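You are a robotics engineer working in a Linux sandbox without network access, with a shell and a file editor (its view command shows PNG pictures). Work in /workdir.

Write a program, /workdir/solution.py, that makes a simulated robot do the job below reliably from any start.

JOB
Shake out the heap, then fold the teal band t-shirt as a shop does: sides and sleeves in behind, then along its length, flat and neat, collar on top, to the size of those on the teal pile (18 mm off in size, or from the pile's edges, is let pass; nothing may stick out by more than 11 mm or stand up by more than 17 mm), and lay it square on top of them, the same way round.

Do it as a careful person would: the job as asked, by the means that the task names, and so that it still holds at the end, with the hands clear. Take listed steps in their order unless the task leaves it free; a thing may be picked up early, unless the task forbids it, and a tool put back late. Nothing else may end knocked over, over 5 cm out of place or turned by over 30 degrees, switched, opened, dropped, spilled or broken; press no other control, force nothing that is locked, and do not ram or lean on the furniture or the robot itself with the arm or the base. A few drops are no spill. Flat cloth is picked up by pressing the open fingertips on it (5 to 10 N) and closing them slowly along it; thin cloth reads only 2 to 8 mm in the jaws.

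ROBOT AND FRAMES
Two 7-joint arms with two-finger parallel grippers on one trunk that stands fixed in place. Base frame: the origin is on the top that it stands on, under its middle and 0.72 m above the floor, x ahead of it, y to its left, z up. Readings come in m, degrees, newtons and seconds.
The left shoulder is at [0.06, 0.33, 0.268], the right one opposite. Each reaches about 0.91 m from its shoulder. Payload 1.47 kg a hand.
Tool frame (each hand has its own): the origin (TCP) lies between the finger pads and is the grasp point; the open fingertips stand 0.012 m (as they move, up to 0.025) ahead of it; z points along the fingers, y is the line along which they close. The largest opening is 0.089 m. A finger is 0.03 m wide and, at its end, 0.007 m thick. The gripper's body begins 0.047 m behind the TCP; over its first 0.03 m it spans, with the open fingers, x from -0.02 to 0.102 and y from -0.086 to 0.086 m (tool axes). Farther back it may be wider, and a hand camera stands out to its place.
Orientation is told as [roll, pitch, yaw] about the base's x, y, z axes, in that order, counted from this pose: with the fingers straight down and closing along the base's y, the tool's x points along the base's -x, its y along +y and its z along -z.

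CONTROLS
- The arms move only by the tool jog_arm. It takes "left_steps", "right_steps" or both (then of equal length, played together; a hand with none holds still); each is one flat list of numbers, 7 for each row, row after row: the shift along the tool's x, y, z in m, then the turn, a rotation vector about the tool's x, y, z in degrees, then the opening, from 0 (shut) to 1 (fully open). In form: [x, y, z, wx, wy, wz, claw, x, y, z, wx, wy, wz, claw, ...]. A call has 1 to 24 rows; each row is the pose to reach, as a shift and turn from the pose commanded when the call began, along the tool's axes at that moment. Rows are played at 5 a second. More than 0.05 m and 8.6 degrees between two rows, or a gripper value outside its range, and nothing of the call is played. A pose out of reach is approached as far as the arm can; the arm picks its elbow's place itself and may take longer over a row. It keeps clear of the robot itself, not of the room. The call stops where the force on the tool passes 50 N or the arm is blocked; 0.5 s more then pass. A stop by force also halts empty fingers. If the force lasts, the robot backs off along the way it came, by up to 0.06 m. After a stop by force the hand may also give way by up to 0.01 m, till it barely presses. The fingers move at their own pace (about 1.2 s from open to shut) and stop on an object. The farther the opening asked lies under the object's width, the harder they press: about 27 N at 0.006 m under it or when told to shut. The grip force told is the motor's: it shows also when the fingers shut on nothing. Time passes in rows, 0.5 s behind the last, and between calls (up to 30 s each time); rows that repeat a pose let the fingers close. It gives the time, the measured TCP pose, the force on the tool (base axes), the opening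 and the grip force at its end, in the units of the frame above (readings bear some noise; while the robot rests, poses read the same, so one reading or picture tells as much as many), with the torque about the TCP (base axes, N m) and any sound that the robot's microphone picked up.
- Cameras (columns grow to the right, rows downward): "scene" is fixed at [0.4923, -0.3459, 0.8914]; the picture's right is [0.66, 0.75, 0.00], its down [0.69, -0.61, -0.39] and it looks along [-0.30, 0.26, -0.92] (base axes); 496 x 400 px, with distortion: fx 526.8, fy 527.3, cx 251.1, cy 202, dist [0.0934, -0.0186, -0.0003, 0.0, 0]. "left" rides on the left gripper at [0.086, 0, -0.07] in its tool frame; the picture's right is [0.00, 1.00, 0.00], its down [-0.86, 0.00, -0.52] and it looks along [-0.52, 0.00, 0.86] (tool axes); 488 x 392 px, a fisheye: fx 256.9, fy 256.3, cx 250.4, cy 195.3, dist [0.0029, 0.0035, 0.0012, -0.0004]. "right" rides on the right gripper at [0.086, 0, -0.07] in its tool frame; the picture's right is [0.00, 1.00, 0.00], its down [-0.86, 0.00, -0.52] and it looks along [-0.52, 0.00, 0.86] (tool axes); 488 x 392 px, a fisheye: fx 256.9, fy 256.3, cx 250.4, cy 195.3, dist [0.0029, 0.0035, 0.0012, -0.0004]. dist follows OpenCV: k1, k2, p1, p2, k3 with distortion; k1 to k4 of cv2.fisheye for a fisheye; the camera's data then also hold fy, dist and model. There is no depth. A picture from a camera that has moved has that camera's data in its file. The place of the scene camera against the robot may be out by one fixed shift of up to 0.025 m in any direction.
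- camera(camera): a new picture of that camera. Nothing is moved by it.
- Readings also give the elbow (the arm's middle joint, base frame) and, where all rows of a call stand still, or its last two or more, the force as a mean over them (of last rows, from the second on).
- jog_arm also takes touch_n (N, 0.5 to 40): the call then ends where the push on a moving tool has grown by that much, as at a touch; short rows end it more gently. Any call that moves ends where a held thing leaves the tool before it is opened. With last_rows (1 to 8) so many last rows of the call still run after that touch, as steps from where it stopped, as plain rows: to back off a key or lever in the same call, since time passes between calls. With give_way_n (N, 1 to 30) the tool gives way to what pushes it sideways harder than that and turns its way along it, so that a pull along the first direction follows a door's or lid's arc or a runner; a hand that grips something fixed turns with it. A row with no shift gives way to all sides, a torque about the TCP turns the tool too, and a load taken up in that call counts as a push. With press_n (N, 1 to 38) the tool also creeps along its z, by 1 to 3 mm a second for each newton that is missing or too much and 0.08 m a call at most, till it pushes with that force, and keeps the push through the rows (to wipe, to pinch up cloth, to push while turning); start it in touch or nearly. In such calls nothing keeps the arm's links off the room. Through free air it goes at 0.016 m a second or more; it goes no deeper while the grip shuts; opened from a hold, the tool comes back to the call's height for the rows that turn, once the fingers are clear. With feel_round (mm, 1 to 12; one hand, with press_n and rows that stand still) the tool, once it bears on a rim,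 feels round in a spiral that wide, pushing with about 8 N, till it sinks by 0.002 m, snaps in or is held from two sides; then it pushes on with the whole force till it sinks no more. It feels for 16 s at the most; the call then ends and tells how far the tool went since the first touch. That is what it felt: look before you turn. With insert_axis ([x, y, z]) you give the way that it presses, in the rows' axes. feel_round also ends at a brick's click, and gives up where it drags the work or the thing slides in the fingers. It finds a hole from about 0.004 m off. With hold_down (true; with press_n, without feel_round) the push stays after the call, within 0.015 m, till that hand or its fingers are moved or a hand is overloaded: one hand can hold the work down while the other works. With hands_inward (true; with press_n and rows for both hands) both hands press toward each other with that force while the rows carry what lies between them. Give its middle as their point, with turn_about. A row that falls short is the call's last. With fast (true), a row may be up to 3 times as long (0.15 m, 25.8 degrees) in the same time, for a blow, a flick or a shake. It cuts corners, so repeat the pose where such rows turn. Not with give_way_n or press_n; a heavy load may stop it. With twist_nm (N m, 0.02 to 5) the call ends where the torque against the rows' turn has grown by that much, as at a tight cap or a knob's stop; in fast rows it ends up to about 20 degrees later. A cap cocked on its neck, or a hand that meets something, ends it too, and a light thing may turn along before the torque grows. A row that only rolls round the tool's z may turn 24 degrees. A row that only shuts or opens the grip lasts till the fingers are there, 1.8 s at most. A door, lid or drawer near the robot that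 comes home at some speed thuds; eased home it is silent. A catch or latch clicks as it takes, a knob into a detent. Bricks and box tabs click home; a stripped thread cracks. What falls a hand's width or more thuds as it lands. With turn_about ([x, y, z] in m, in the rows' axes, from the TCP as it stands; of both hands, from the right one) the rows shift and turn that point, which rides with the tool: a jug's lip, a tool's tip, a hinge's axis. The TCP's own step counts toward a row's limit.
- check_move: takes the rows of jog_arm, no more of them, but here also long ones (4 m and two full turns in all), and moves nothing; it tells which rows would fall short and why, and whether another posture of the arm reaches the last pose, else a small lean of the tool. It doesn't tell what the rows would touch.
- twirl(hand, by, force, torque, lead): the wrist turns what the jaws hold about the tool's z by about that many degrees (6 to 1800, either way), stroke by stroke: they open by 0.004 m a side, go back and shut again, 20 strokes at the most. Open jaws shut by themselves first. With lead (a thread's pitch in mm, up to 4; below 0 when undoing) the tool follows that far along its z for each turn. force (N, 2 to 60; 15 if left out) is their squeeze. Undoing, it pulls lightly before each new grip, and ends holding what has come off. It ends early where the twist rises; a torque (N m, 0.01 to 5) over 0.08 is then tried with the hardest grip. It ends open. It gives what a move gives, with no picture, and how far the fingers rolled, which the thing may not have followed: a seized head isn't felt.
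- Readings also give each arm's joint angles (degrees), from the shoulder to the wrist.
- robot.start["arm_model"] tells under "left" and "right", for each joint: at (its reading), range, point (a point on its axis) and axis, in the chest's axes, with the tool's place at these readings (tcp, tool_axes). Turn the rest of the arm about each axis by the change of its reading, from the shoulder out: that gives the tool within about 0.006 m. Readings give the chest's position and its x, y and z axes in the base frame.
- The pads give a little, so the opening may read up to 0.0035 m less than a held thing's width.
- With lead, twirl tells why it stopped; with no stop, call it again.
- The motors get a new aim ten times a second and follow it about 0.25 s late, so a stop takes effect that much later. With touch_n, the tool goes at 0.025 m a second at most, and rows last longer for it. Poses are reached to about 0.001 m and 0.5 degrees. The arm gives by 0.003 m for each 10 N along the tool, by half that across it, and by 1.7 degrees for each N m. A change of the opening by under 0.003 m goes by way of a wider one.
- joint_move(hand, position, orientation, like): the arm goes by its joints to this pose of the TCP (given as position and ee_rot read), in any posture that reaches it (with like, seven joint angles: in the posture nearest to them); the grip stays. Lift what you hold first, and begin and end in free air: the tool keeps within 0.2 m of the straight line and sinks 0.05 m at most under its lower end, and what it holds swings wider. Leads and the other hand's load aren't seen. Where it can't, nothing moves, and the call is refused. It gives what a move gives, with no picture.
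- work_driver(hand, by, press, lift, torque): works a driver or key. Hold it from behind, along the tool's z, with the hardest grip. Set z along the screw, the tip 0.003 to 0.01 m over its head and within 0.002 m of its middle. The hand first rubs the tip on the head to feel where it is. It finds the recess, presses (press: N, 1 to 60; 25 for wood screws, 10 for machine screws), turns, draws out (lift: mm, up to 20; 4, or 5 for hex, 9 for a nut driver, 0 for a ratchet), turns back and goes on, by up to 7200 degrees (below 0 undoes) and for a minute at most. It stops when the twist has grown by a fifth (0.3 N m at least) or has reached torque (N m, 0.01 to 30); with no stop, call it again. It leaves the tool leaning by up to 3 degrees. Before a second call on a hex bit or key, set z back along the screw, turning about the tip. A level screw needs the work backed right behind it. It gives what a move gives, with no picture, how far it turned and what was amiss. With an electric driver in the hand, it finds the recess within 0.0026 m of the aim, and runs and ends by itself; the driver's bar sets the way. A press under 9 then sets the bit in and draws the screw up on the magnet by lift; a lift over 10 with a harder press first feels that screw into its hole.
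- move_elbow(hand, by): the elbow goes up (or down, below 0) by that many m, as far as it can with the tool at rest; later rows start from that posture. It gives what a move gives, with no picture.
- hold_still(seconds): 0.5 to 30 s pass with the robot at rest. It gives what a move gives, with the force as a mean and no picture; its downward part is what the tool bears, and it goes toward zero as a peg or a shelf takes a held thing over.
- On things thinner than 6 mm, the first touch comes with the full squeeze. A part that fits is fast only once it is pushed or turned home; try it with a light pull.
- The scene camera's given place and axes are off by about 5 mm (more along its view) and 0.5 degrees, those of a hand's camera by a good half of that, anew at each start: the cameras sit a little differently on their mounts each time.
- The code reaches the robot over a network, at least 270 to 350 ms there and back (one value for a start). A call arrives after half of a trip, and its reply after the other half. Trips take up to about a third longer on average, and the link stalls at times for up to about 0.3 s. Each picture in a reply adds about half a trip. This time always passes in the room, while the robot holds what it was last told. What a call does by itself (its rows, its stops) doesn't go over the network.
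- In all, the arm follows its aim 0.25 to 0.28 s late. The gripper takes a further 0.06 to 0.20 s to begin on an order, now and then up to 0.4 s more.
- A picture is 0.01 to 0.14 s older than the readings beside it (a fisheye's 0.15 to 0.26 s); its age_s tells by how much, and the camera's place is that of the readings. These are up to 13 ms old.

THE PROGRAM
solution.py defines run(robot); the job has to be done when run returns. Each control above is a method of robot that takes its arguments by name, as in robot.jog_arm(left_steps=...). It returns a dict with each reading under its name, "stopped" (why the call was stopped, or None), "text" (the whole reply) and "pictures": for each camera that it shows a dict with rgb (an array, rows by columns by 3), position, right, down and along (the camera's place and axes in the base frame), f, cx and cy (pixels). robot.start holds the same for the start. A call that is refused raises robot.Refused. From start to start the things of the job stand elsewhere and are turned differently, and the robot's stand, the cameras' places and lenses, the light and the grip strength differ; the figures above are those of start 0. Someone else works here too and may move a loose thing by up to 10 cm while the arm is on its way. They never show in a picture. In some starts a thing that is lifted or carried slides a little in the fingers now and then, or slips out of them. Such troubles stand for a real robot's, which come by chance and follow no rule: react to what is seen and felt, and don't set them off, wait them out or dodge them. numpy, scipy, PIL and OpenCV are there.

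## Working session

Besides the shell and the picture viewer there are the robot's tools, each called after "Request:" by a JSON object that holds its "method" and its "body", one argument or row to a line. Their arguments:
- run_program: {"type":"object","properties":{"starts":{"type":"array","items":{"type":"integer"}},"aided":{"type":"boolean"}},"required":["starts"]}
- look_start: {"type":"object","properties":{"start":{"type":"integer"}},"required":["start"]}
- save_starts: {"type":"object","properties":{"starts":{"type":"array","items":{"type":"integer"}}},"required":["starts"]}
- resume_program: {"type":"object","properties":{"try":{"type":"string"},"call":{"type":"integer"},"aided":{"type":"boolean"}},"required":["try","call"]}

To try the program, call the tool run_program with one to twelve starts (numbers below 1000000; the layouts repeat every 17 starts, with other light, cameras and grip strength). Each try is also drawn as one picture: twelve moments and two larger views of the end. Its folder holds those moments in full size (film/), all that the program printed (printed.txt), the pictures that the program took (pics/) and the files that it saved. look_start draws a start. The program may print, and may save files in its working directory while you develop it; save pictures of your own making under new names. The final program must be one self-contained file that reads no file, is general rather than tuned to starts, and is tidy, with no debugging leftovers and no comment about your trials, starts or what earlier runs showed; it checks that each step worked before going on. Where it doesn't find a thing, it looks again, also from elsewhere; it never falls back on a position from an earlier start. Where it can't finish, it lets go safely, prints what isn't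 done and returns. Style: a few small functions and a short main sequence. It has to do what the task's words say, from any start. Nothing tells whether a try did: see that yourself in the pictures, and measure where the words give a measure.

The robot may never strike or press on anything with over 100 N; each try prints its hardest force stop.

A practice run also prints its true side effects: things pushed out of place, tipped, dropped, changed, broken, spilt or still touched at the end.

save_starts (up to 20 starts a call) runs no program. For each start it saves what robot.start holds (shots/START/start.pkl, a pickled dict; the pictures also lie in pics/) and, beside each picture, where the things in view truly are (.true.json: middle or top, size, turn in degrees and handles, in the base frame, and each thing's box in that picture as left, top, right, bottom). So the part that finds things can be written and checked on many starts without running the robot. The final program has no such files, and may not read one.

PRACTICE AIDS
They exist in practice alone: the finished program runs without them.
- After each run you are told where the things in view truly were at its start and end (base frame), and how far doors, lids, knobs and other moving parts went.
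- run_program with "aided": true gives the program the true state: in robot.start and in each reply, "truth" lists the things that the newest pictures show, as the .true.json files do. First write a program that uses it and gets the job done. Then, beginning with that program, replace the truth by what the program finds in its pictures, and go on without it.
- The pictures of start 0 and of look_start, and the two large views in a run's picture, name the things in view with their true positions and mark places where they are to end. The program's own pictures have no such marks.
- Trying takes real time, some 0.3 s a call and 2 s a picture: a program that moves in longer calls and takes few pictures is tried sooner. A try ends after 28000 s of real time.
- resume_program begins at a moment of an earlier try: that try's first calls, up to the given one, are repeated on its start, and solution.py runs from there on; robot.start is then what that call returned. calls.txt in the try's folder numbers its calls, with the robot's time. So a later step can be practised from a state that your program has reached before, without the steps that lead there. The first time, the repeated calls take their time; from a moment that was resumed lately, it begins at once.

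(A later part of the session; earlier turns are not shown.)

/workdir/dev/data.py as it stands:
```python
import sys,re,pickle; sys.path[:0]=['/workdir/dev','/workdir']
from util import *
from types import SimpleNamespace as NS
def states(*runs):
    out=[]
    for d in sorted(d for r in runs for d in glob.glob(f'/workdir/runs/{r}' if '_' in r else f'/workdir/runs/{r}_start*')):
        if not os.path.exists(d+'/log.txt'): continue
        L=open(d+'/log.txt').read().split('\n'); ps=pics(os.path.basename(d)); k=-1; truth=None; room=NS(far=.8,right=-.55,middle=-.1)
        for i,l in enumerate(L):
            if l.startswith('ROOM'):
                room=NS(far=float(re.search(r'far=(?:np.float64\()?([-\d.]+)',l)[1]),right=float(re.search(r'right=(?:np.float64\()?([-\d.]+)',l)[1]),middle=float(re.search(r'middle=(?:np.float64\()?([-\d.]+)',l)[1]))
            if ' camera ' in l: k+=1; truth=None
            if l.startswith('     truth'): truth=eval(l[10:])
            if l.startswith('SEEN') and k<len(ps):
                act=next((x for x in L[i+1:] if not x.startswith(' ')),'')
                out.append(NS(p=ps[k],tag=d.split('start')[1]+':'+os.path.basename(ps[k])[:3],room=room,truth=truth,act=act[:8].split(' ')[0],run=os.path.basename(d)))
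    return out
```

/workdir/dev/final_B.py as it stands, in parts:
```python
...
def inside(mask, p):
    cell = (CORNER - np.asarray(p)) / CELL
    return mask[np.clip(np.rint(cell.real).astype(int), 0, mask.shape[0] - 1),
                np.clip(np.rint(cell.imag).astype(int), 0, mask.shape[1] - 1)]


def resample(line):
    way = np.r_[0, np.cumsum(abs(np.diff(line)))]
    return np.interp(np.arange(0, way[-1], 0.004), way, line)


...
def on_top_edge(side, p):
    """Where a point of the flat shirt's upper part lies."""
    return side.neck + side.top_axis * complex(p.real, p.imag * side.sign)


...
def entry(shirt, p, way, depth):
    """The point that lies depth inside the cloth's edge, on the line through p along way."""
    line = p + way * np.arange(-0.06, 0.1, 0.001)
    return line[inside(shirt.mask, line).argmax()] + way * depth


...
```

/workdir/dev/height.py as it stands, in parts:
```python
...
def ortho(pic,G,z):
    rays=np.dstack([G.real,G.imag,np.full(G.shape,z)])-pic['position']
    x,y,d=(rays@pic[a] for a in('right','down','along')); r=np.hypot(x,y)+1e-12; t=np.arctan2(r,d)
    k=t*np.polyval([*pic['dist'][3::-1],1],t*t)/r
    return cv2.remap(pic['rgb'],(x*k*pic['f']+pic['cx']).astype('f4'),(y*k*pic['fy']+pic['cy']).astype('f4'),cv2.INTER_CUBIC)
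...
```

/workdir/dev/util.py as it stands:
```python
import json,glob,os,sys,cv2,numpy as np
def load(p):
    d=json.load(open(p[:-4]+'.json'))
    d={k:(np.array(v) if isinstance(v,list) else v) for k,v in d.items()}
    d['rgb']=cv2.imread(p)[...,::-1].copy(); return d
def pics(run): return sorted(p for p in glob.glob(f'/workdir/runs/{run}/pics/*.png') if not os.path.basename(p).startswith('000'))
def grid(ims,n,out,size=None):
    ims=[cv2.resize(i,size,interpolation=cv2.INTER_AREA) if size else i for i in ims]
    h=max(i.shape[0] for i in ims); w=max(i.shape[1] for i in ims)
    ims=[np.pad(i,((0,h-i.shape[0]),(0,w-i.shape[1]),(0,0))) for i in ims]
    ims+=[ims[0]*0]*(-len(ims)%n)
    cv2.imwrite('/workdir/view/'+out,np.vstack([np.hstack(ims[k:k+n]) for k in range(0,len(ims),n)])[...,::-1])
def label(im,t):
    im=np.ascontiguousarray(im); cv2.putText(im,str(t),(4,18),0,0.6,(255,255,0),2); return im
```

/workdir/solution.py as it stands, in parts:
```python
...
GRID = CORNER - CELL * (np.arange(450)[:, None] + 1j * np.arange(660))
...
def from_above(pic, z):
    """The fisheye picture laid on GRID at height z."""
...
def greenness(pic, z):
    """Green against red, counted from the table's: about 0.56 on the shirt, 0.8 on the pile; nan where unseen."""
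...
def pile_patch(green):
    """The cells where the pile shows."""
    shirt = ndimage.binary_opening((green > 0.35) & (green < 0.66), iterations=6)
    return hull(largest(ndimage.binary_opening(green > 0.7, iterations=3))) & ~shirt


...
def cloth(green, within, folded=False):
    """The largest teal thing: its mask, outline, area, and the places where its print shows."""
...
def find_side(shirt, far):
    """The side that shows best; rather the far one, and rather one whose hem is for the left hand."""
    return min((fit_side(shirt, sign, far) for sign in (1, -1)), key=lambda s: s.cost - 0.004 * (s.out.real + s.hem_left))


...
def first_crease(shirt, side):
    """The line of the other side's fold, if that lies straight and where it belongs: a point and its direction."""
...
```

View /workdir/view/a.png

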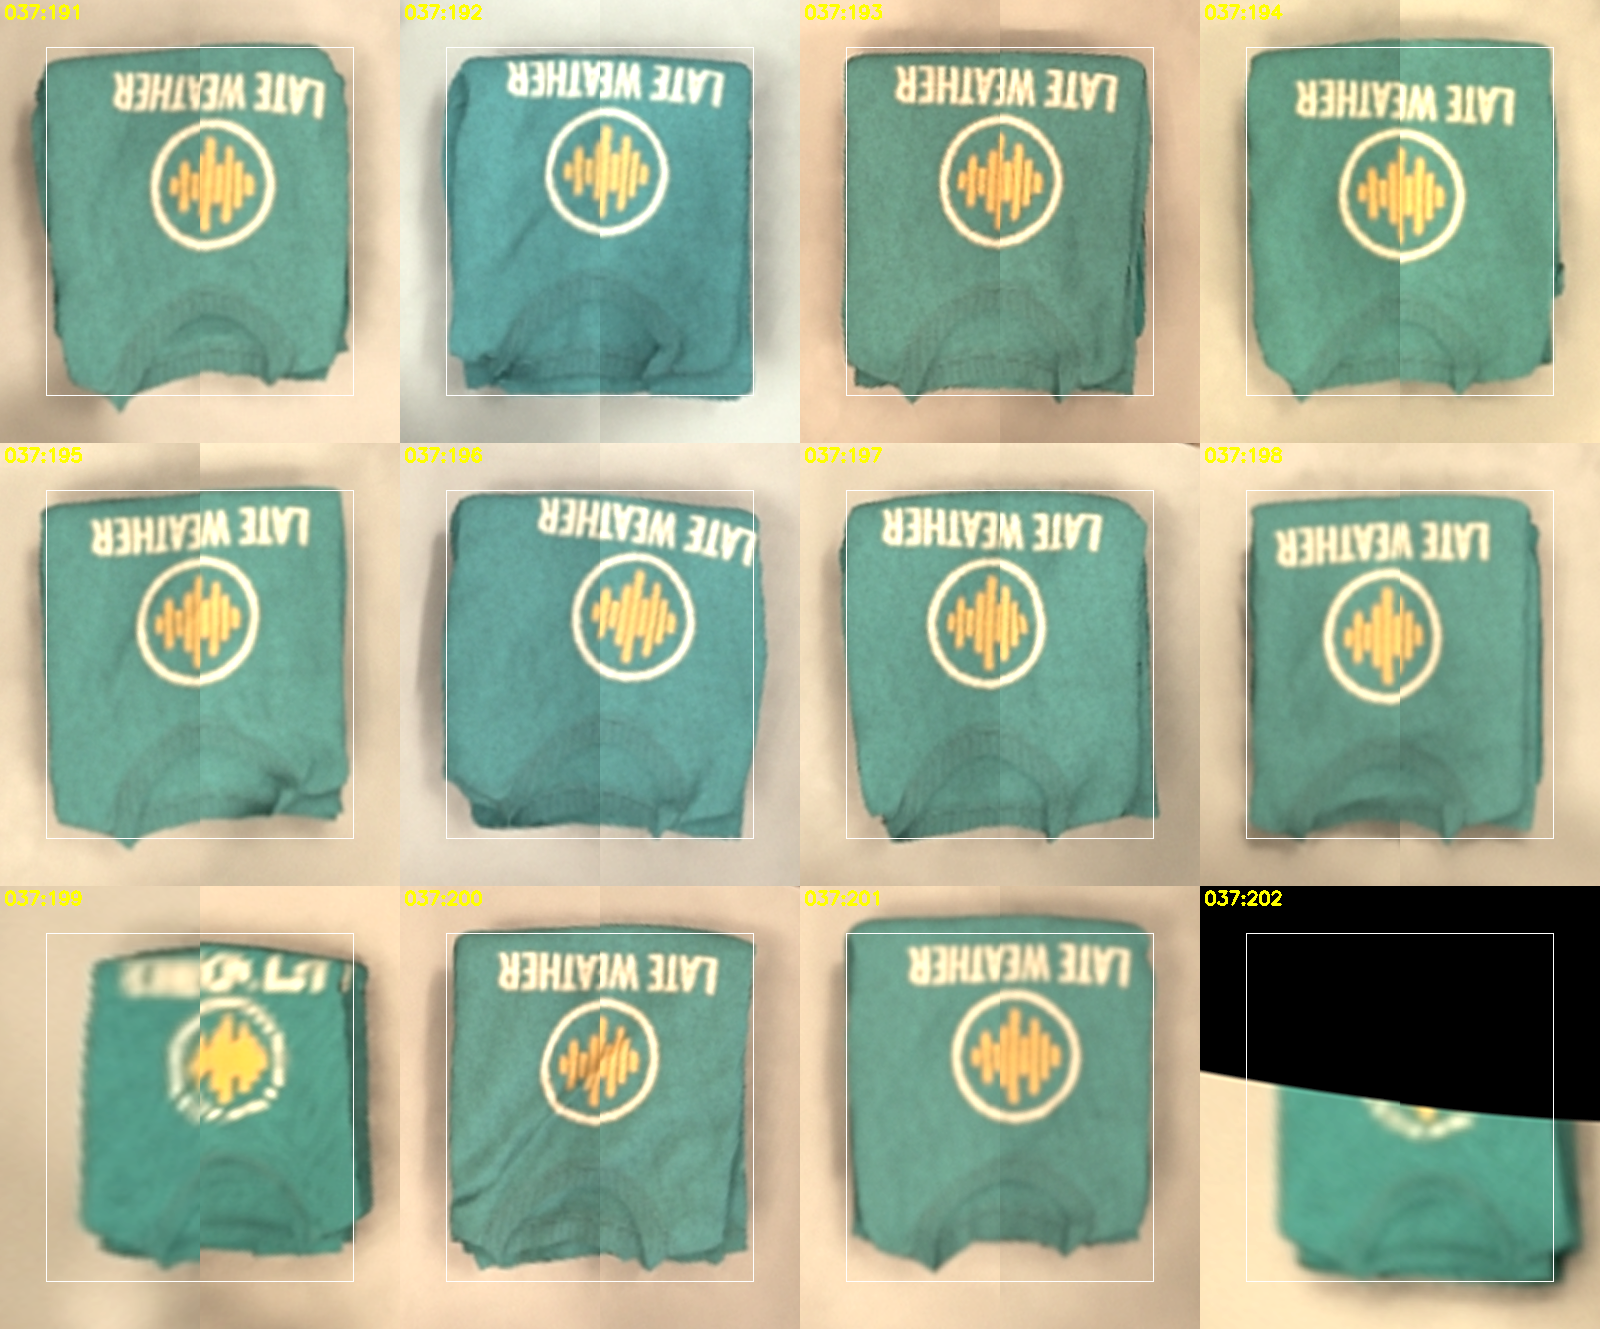

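```bash
cd /workdir; cat dev/height.py | head -30; cat dev/states.py; ls runs/037_start199/pics | grep png | tr '\n' ' '; echo; ls runs/037_start202/pics | grep png | tr '\n' ' '; cat runs/037_start199/pics/004_right.json | head -c 900
```

```text
import sys; sys.path[:0]=['/workdir/dev','/workdir']
from util import *
from scipy import ndimage as N
def ortho(pic,G,z):
    rays=np.dstack([G.real,G.imag,np.full(G.shape,z)])-pic['position']
    x,y,d=(rays@pic[a] for a in('right','down','along')); r=np.hypot(x,y)+1e-12; t=np.arctan2(r,d)
    k=t*np.polyval([*pic['dist'][3::-1],1],t*t)/r
    return cv2.remap(pic['rgb'],(x*k*pic['f']+pic['cx']).astype('f4'),(y*k*pic['fy']+pic['cy']).astype('f4'),cv2.INTER_CUBIC)
def sweep(a,b,z0,c=None):
    if c is None:
        p=(a['position']+b['position'])/2; c=complex(p[0],p[1]); c-=0.03*(c-.06-.33j*np.sign(c.imag))/abs(c-.06-.33j*np.sign(c.imag))
    G=c+0.17+0.17j-0.001*(np.arange(340)[:,None]+1j*np.arange(340))
    zs=np.arange(z0-0.01,z0+0.056,0.001); cost=[]; ims=[]
    for z in zs:
        o=[ortho(p,G,z) for p in(a,b)]; ims.append(o[0])
        u,v=[np.log(i.astype('f4').sum(2)+10) for i in o]
        u,v=[cv2.GaussianBlur(i,(0,0),1.0)-cv2.GaussianBlur(i,(0,0),5) for i in(u,v)]
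        B=lambda i:cv2.GaussianBlur(i,(0,0),4)
        cost.append(cv2.GaussianBlur(B(u*v)/np.sqrt(B(u*u)*B(v*v)+1e-12),(0,0),2.5))
    k=np.argmax(cost,0); h=N.median_filter(zs[k]-z0,5); im=ims[28]
    teal=(im[...,1].astype(int)>im[...,0]*1.25); teal=N.binary_erosion(N.binary_fill_holes(N.binary_closing(teal,iterations=3)),iterations=6)
    col=cv2.applyColorMap(np.clip(h/0.04*255,0,255).astype('u1'),cv2.COLORMAP_JET)[...,::-1].copy(); col[~teal]=0
    pc=np.percentile(h[teal],[10,50,90,99])*1000
    label(col,'%.0f %.0f %.0f %.0f'%tuple(pc))
    return (255*np.clip(im/200.,0,1)**.75).astype('u1'),col
if __name__=='__main__':
    ims=[]
    for run in sys.argv[2:]:
        a,b=[load(p) for p in pics(run)[-2:]]; i,c=sweep(a,b,float(sys.argv[1])); ims+=[label(i,run),c]
    grid(ims,min(len(ims),6),'a.png',(330,330) if len(ims)>4 else (480,480))
import sys,re; sys.path[:0]=['/workdir/dev','/workdir']
from m2 import *
import data
run=sys.argv[1]; rows=[]; N=int(os.environ.get('N',6)); skip=int(os.environ.get('SKIP',0))
for s in sys.argv[2:]:
    row=[analyse(st.p,st.room,st.tag+' '+st.act,st.truth) for st in data.states(f'{run}_start{s}')[skip:][:int(os.environ.get('MAX',99))]]
    rows+=[row[k:k+N] for k in range(0,len(row),N)]
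n=max(map(len,rows)); w=int(min(400,2000/n))
grid([i for r in rows for i in r+[rows[0][0]*0]*(n-len(r))],n,'a.png',(w,int(w*360/430)))
000_left.png 000_right.png 000_scene.png 004_right.png 006_left.png 008_left.png 015_right.png 032_right.png 044_left.png 065_right.png 070_right.png 088_right.png 099_left.png 117_right.png 136_right.png 154_right.png 173_right.png 191_right.png 209_right.png 226_right.png 244_right.png 261_right.png 266_right.png 281_right.png 290_left.png 306_right.png 323_right.png 340_right.png 357_right.png 374_right.png 391_right.png 408_right.png 425_right.png 442_right.png 447_right.png 460_right.png 469_left.png 
000_left.png 000_right.png 000_scene.png 004_right.png 006_left.png 008_left.png 015_right.png 032_right.png 044_left.png 065_right.png 086_right.png 106_right.png 125_right.png 144_right.png 162_right.png 180_right.png 198_right.png 216_right.png 233_right.png 238_right.png 254_right.png 263_left.png 279_right.png 284_right.png 298_right.png 307_left.png 323_right.png 328_right.png 343_right.png 351_left.png 367_right.png 384_right.png 401_right.png 418_right.png 435_right.png 451_right.png 468_right.png {"position": [0.4209, -0.2935, 0.5424], "right": [0.0967, -0.9953, 0.0038], "down": [-0.9505, -0.0912, 0.2972], "along": [-0.2954, -0.0324, -0.9548], "f": 256.9, "cx": 250.4, "cy": 195.3, "fy": 256.3, "dist": [0.0029, 0.0035, 0.0012, -0.0004], "model": "fisheye", "age_s": 0.219}
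```

```bash
cd /workdir; export OMP_NUM_THREADS=1 OPENBLAS_NUM_THREADS=1; cat dev/util.py | head -40; cat > dev/replay.py <<'E'
"""All pictures of an unaided run, from above, with what the perception makes of them."""
import sys; sys.path[:0]=['/workdir/dev','/workdir']
from util import *
import importlib.util
from types import SimpleNamespace
from multiprocessing import Pool
spec=importlib.util.spec_from_file_location('S',os.environ.get('SOL','/workdir/solution.py')); S=importlib.util.module_from_spec(spec); spec.loader.exec_module(S)
FAR={0:.54,1:.645,2:.595,4:.6,5:.64,6:.635,7:.69,8:.64,9:.74,10:.69,11:.55,12:.55,13:.74,14:.74,15:.74,16:.545}
def one(a):
    run,p=a; s=int(run.split('start')[1]); pic=load(p); far=FAR[s%17]
    pic={k:(np.array(v) if isinstance(v,list) else v) for k,v in pic.items()}
    g=S.greenness(pic,0.004)
    sh=S.cloth(g,(S.GRID.real<far+.03)&(S.GRID.imag>-.56)&~S.ndimage.binary_dilation(S.pile_patch(g),iterations=6))
    im=S.from_above(pic,0.004).astype(float); im=np.ascontiguousarray((255*np.clip(im/np.percentile(im[im>0],97),0,1)**.85).astype('u1'))
    px=lambda z:(int((S.CORNER-z).imag/S.CELL),int((S.CORNER-z).real/S.CELL))
    t=''
    if sh and 'right' in p:
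        sd=S.find_side(sh,far); cr=sd.flat and not sh.face_up and S.first_crease(sh,sd)
        t='a%.3f c%.3f %s%s%s%s'%(sh.area,sd.cost,'U' if sh.face_up else 'D','F' if sd.flat else '','L' if sd.hem_left else '','C' if cr else '')
        if sd.cost<0.028:
            cv2.circle(im,px(sd.hem),5,(255,0,0),-1); cv2.circle(im,px(sd.neck),5,(0,0,255),-1)
    im=np.ascontiguousarray(im[40:400,170:600]); im=cv2.resize(im,(300,251),interpolation=cv2.INTER_AREA)
    cv2.putText(im,'%d:%s %s'%(s,os.path.basename(p)[:5],t),(2,14),0,.47,(0,0,0),3); cv2.putText(im,'%d:%s %s'%(s,os.path.basename(p)[:5],t),(2,14),0,.47,(255,255,0),1)
    return im
if __name__=='__main__':
    jobs=[]
    for a in sys.argv[1:]:
        run,*r=a.split(':'); ps=pics(run); lo,hi=(int(r[0]),int(r[1])) if r else (60,9999)
        jobs+=[(run,p) for p in ps if lo<=int(os.path.basename(p)[:3])<=hi]
    with Pool(6) as P: ims=P.map(one,jobs)
    grid(ims,int(os.environ.get('N',6)),'a.png')
E
python dev/replay.py 037_start199
```

```text
import json,glob,os,sys,cv2,numpy as np
def load(p):
    d=json.load(open(p[:-4]+'.json'))
    d={k:(np.array(v) if isinstance(v,list) else v) for k,v in d.items()}
    d['rgb']=cv2.imread(p)[...,::-1].copy(); return d
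def pics(run): return sorted(p for p in glob.glob(f'/workdir/runs/{run}/pics/*.png') if not os.path.basename(p).startswith('000'))
def grid(ims,n,out,size=None):
    ims=[cv2.resize(i,size,interpolation=cv2.INTER_AREA) if size else i for i in ims]
    h=max(i.shape[0] for i in ims); w=max(i.shape[1] for i in ims)
    ims=[np.pad(i,((0,h-i.shape[0]),(0,w-i.shape[1]),(0,0))) for i in ims]
    ims+=[ims[0]*0]*(-len(ims)%n)
    cv2.imwrite('/workdir/view/'+out,np.vstack([np.hstack(ims[k:k+n]) for k in range(0,len(ims),n)])[...,::-1])
def label(im,t):
    im=np.ascontiguousarray(im); cv2.putText(im,str(t),(4,18),0,0.6,(255,255,0),2); return im
```

View /workdir/view/a.png

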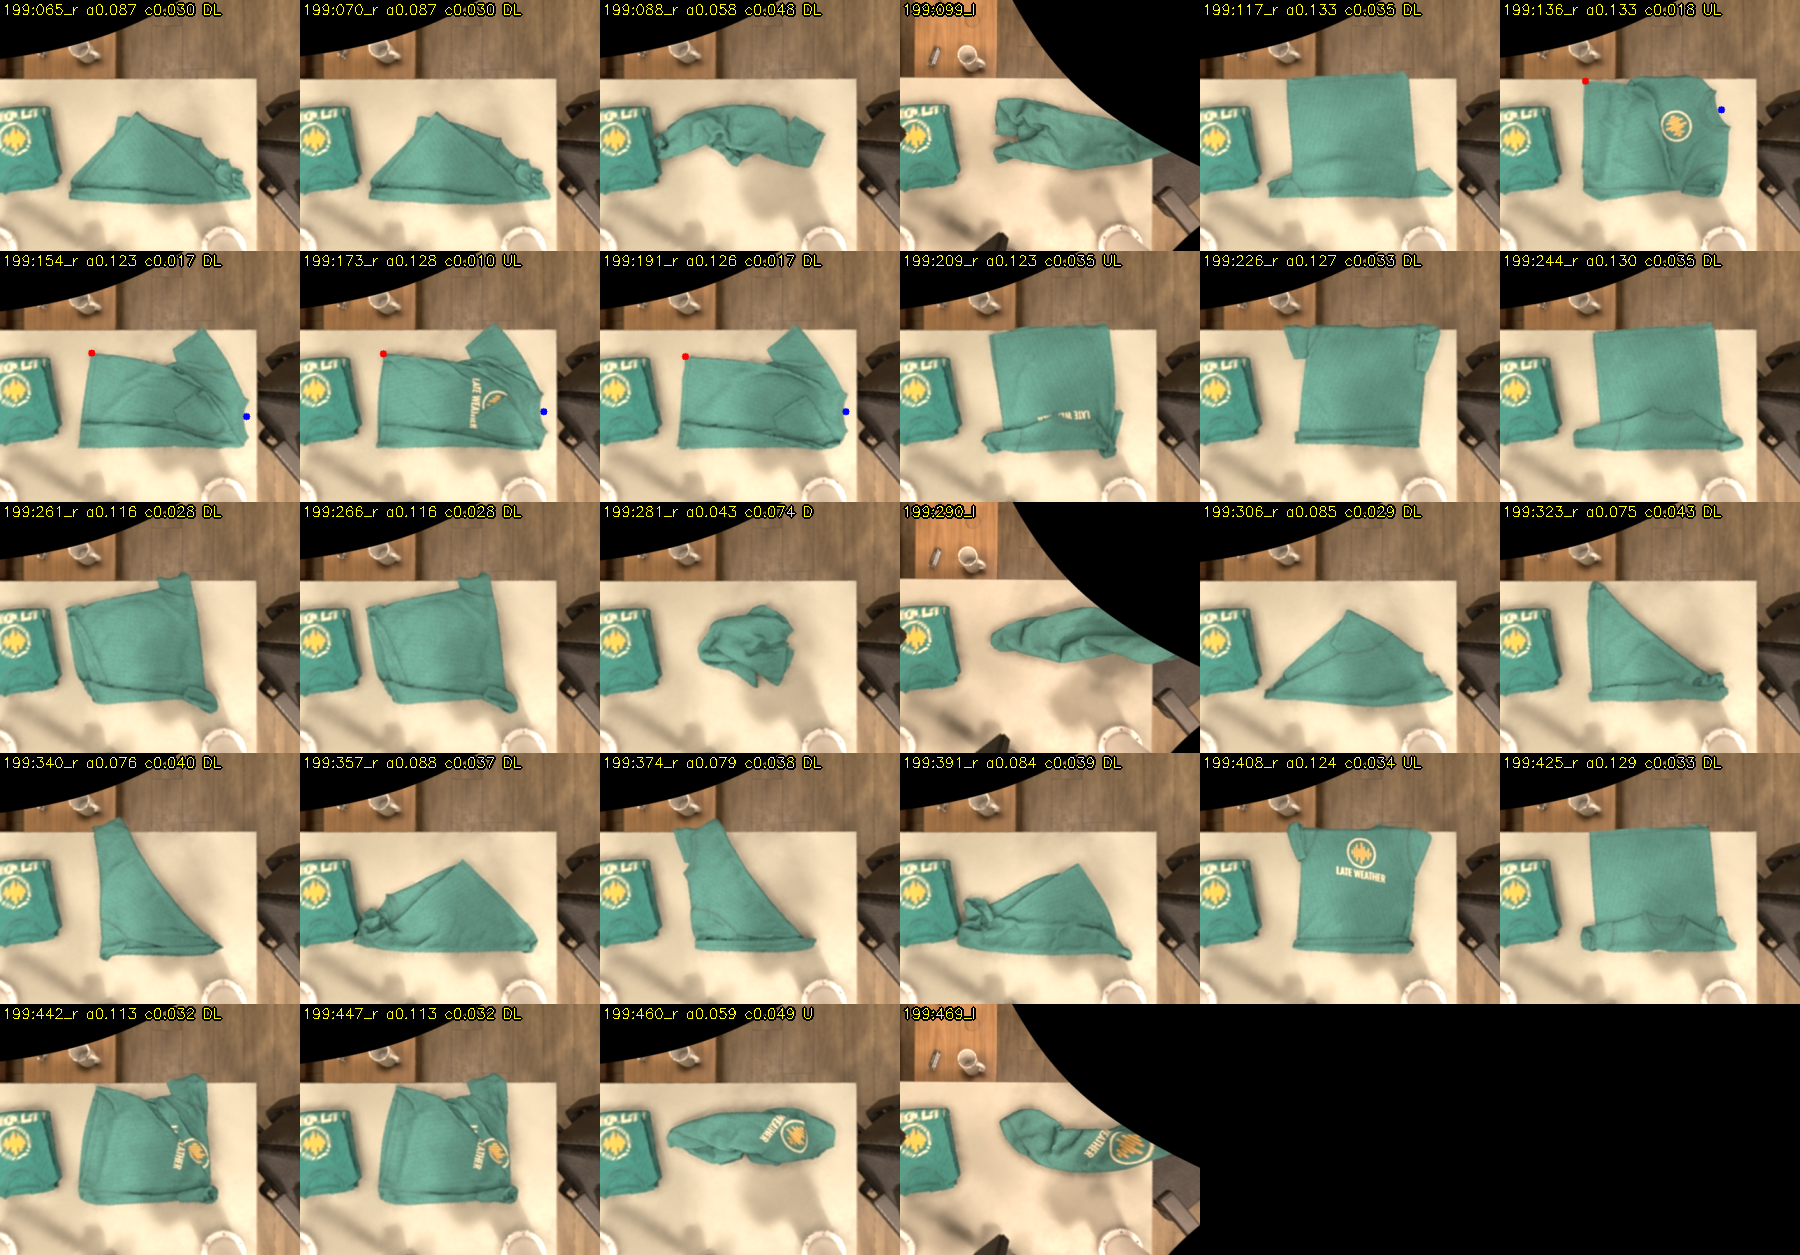

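```bash
cd /workdir; export OMP_NUM_THREADS=1 OPENBLAS_NUM_THREADS=1; python dev/replay.py 037_start202; cp view/a.png view/b.png; python dev/replay.py 037_start195; cp view/a.png view/c.png;  python dev/replay.py 037_start200
```

```text
(no output)
```

View /workdir/view/b.png

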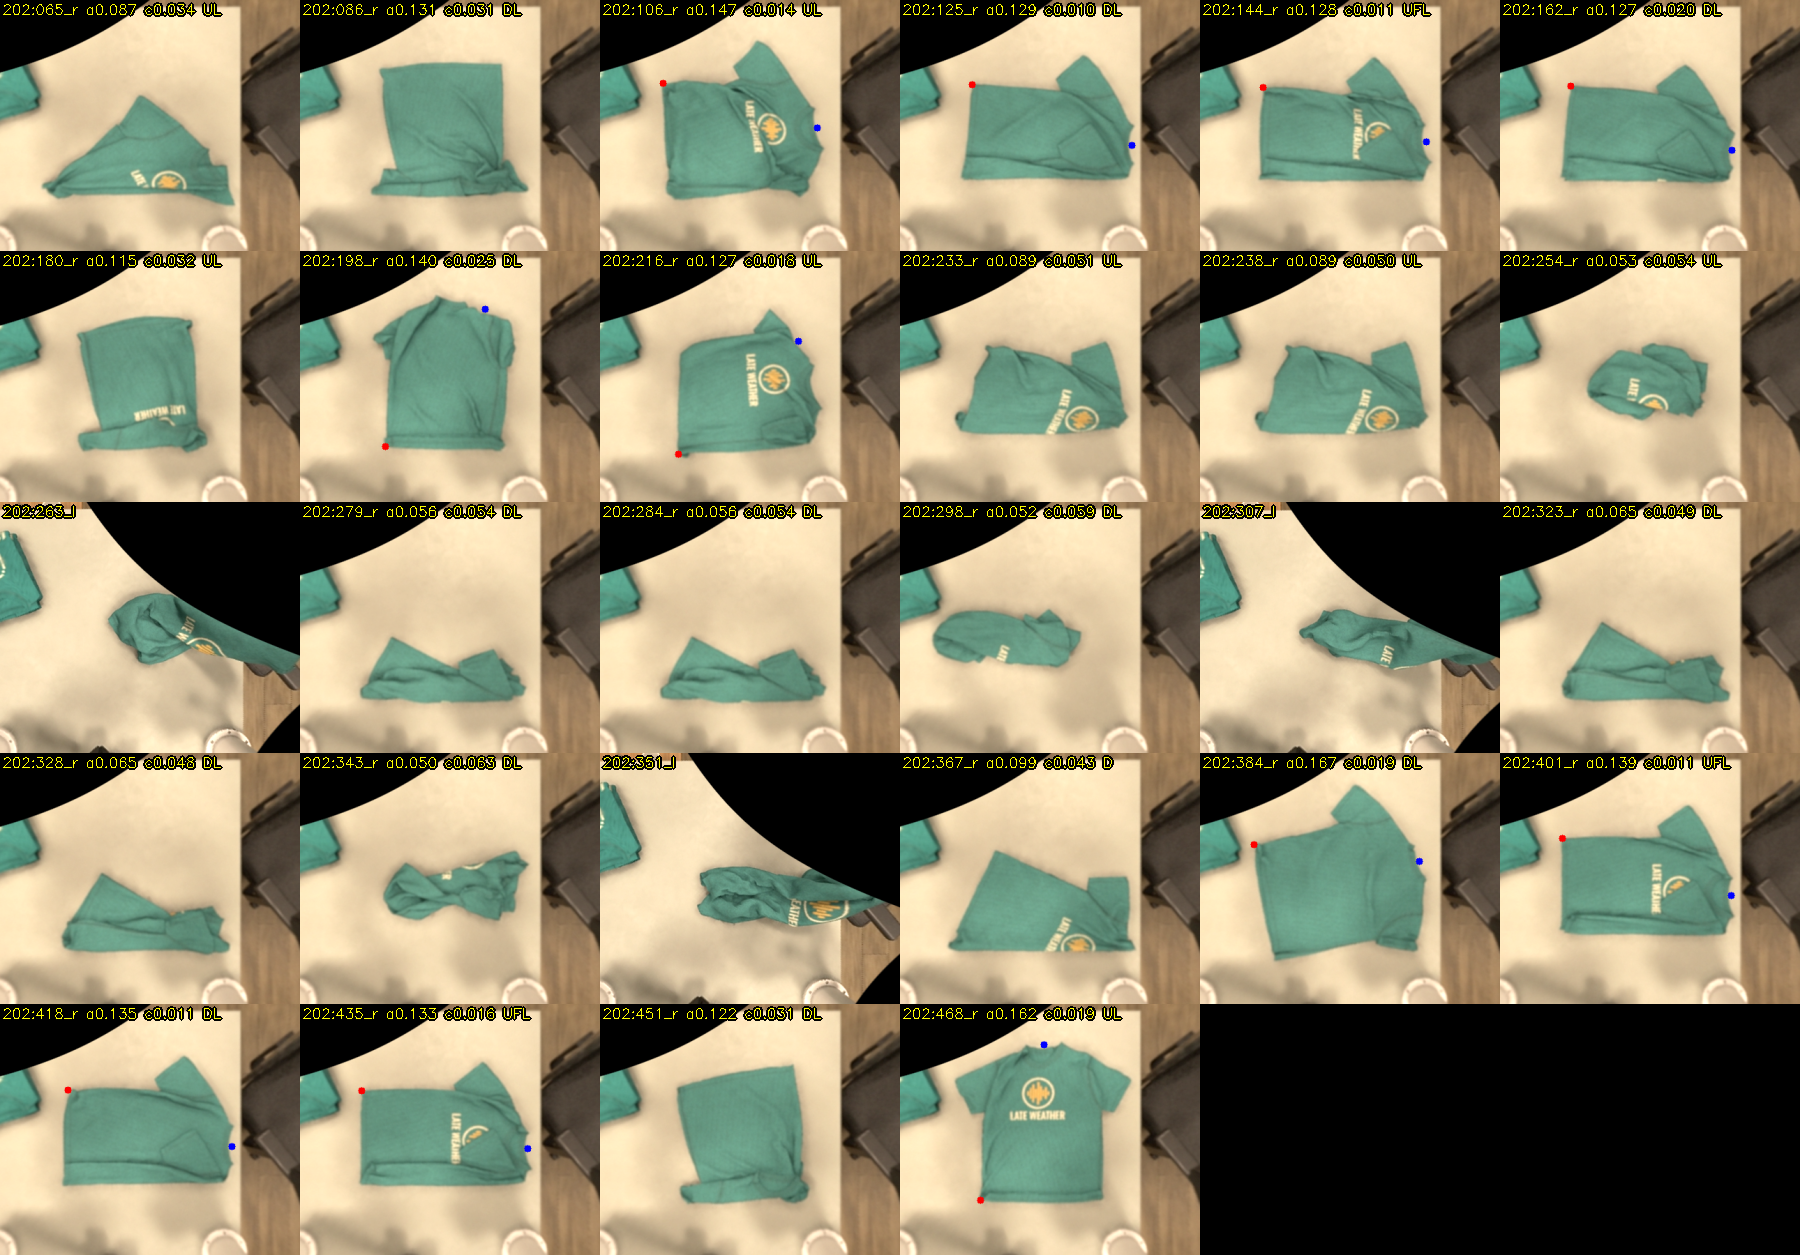

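View /workdir/view/c.png

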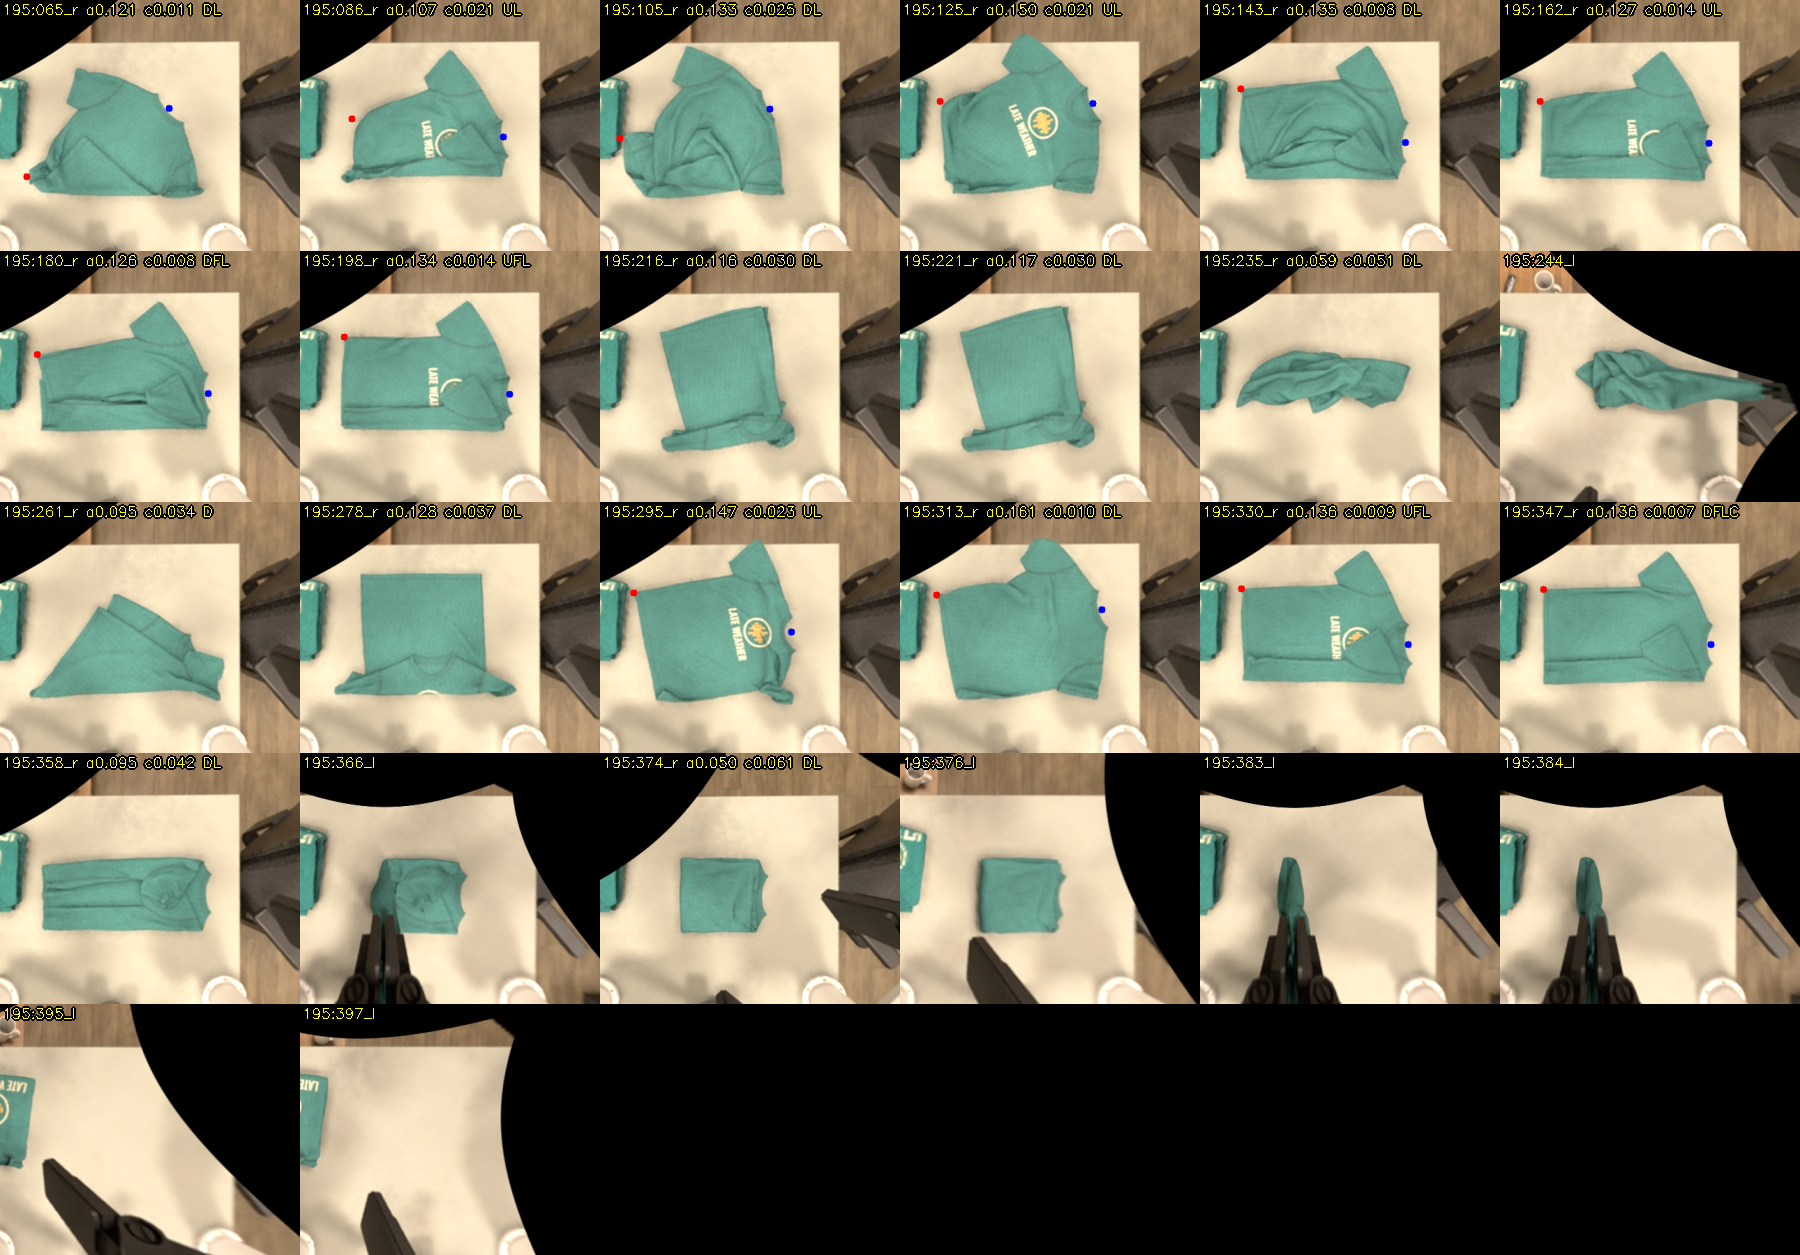

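View /workdir/view/a.png

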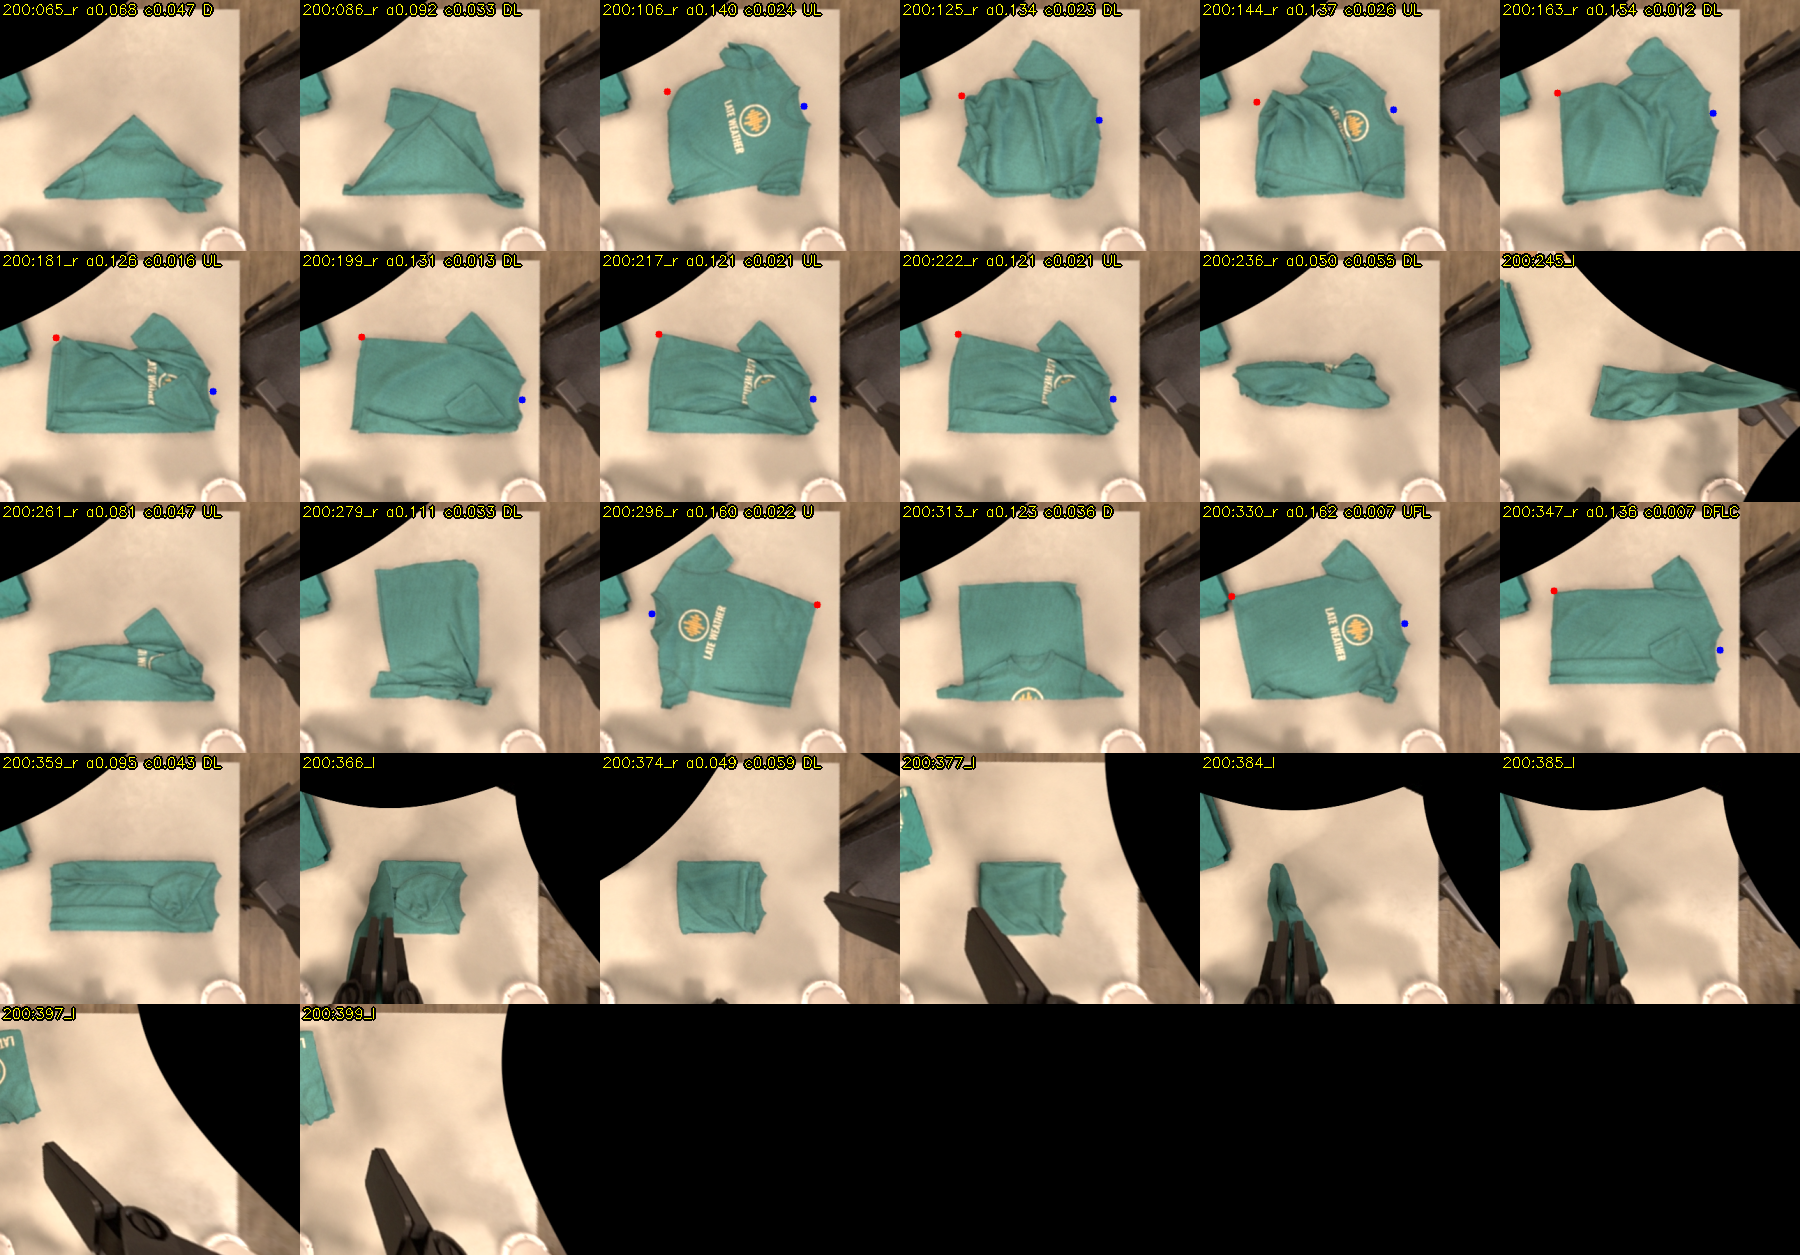

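```bash
cd /workdir; export OMP_NUM_THREADS=1 OPENBLAS_NUM_THREADS=1; cat > dev/zoom.py <<'E'
import sys; sys.path[:0]=['/workdir/dev','/workdir']
from replay import *
from height import ortho
ims=[]
for a in sys.argv[1:]:
    run,ns=a.split(':'); s=int(run.split('start')[1]); far=FAR[s%17]
    for n in ns.split(','):
        p=glob.glob(f'/workdir/runs/{run}/pics/{int(n):03d}_*.png')[0]; pic=load(p)
        g=S.greenness(pic,0.004); sh=S.cloth(g,(S.GRID.real<far+.03)&(S.GRID.imag>-.56)&~S.ndimage.binary_dilation(S.pile_patch(g),iterations=6))
        sd=S.find_side(sh,far); c=complex(0.70,sh.edge.imag.max()+0.03); d=0.00125
        G=c-d*(np.arange(410)[:,None]+1j*np.arange(480))
        im=ortho(pic,G,0.004).astype(float); gr=im[...,1]; m=S.inside(sh.mask,G); lo,hi=np.percentile(gr[m],[1,97])
        im=np.repeat((255*np.clip((gr-lo*.85)/(hi*1.08-lo*.85),0,1)).astype('u1')[...,None],3,2).copy()
        px=lambda z:(int((c-z).imag/d),int((c-z).real/d))
        for q in S.resample(S.TOP_EDGE)[::2]: cv2.circle(im,px(S.on_top_edge(sd,q)),1,(0,0,255),-1)
        cv2.circle(im,px(sd.hem),3,(255,0,0),-1)
        cv2.circle(im,px(S.entry(sh,S.on_top_edge(sd,0.025+1j*S.FOLD),sd.top_axis,0.02)),4,(0,200,0),-1)
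        cv2.putText(im,'%d:%s c%.3f top-low %.0f'%(s,n,sd.cost,np.angle(sd.top_axis/sd.low_axis,deg=True)),(4,18),0,.6,(255,0,0),2)
        ims.append(im)
grid(ims,4,'a.png')
E
python dev/zoom.py 037_start202:384,401,418,435 037_start200:163,181,199,217 037_start199:136,154,173,191 037_start195:313,330,347,198
```

```text
(no output)
```

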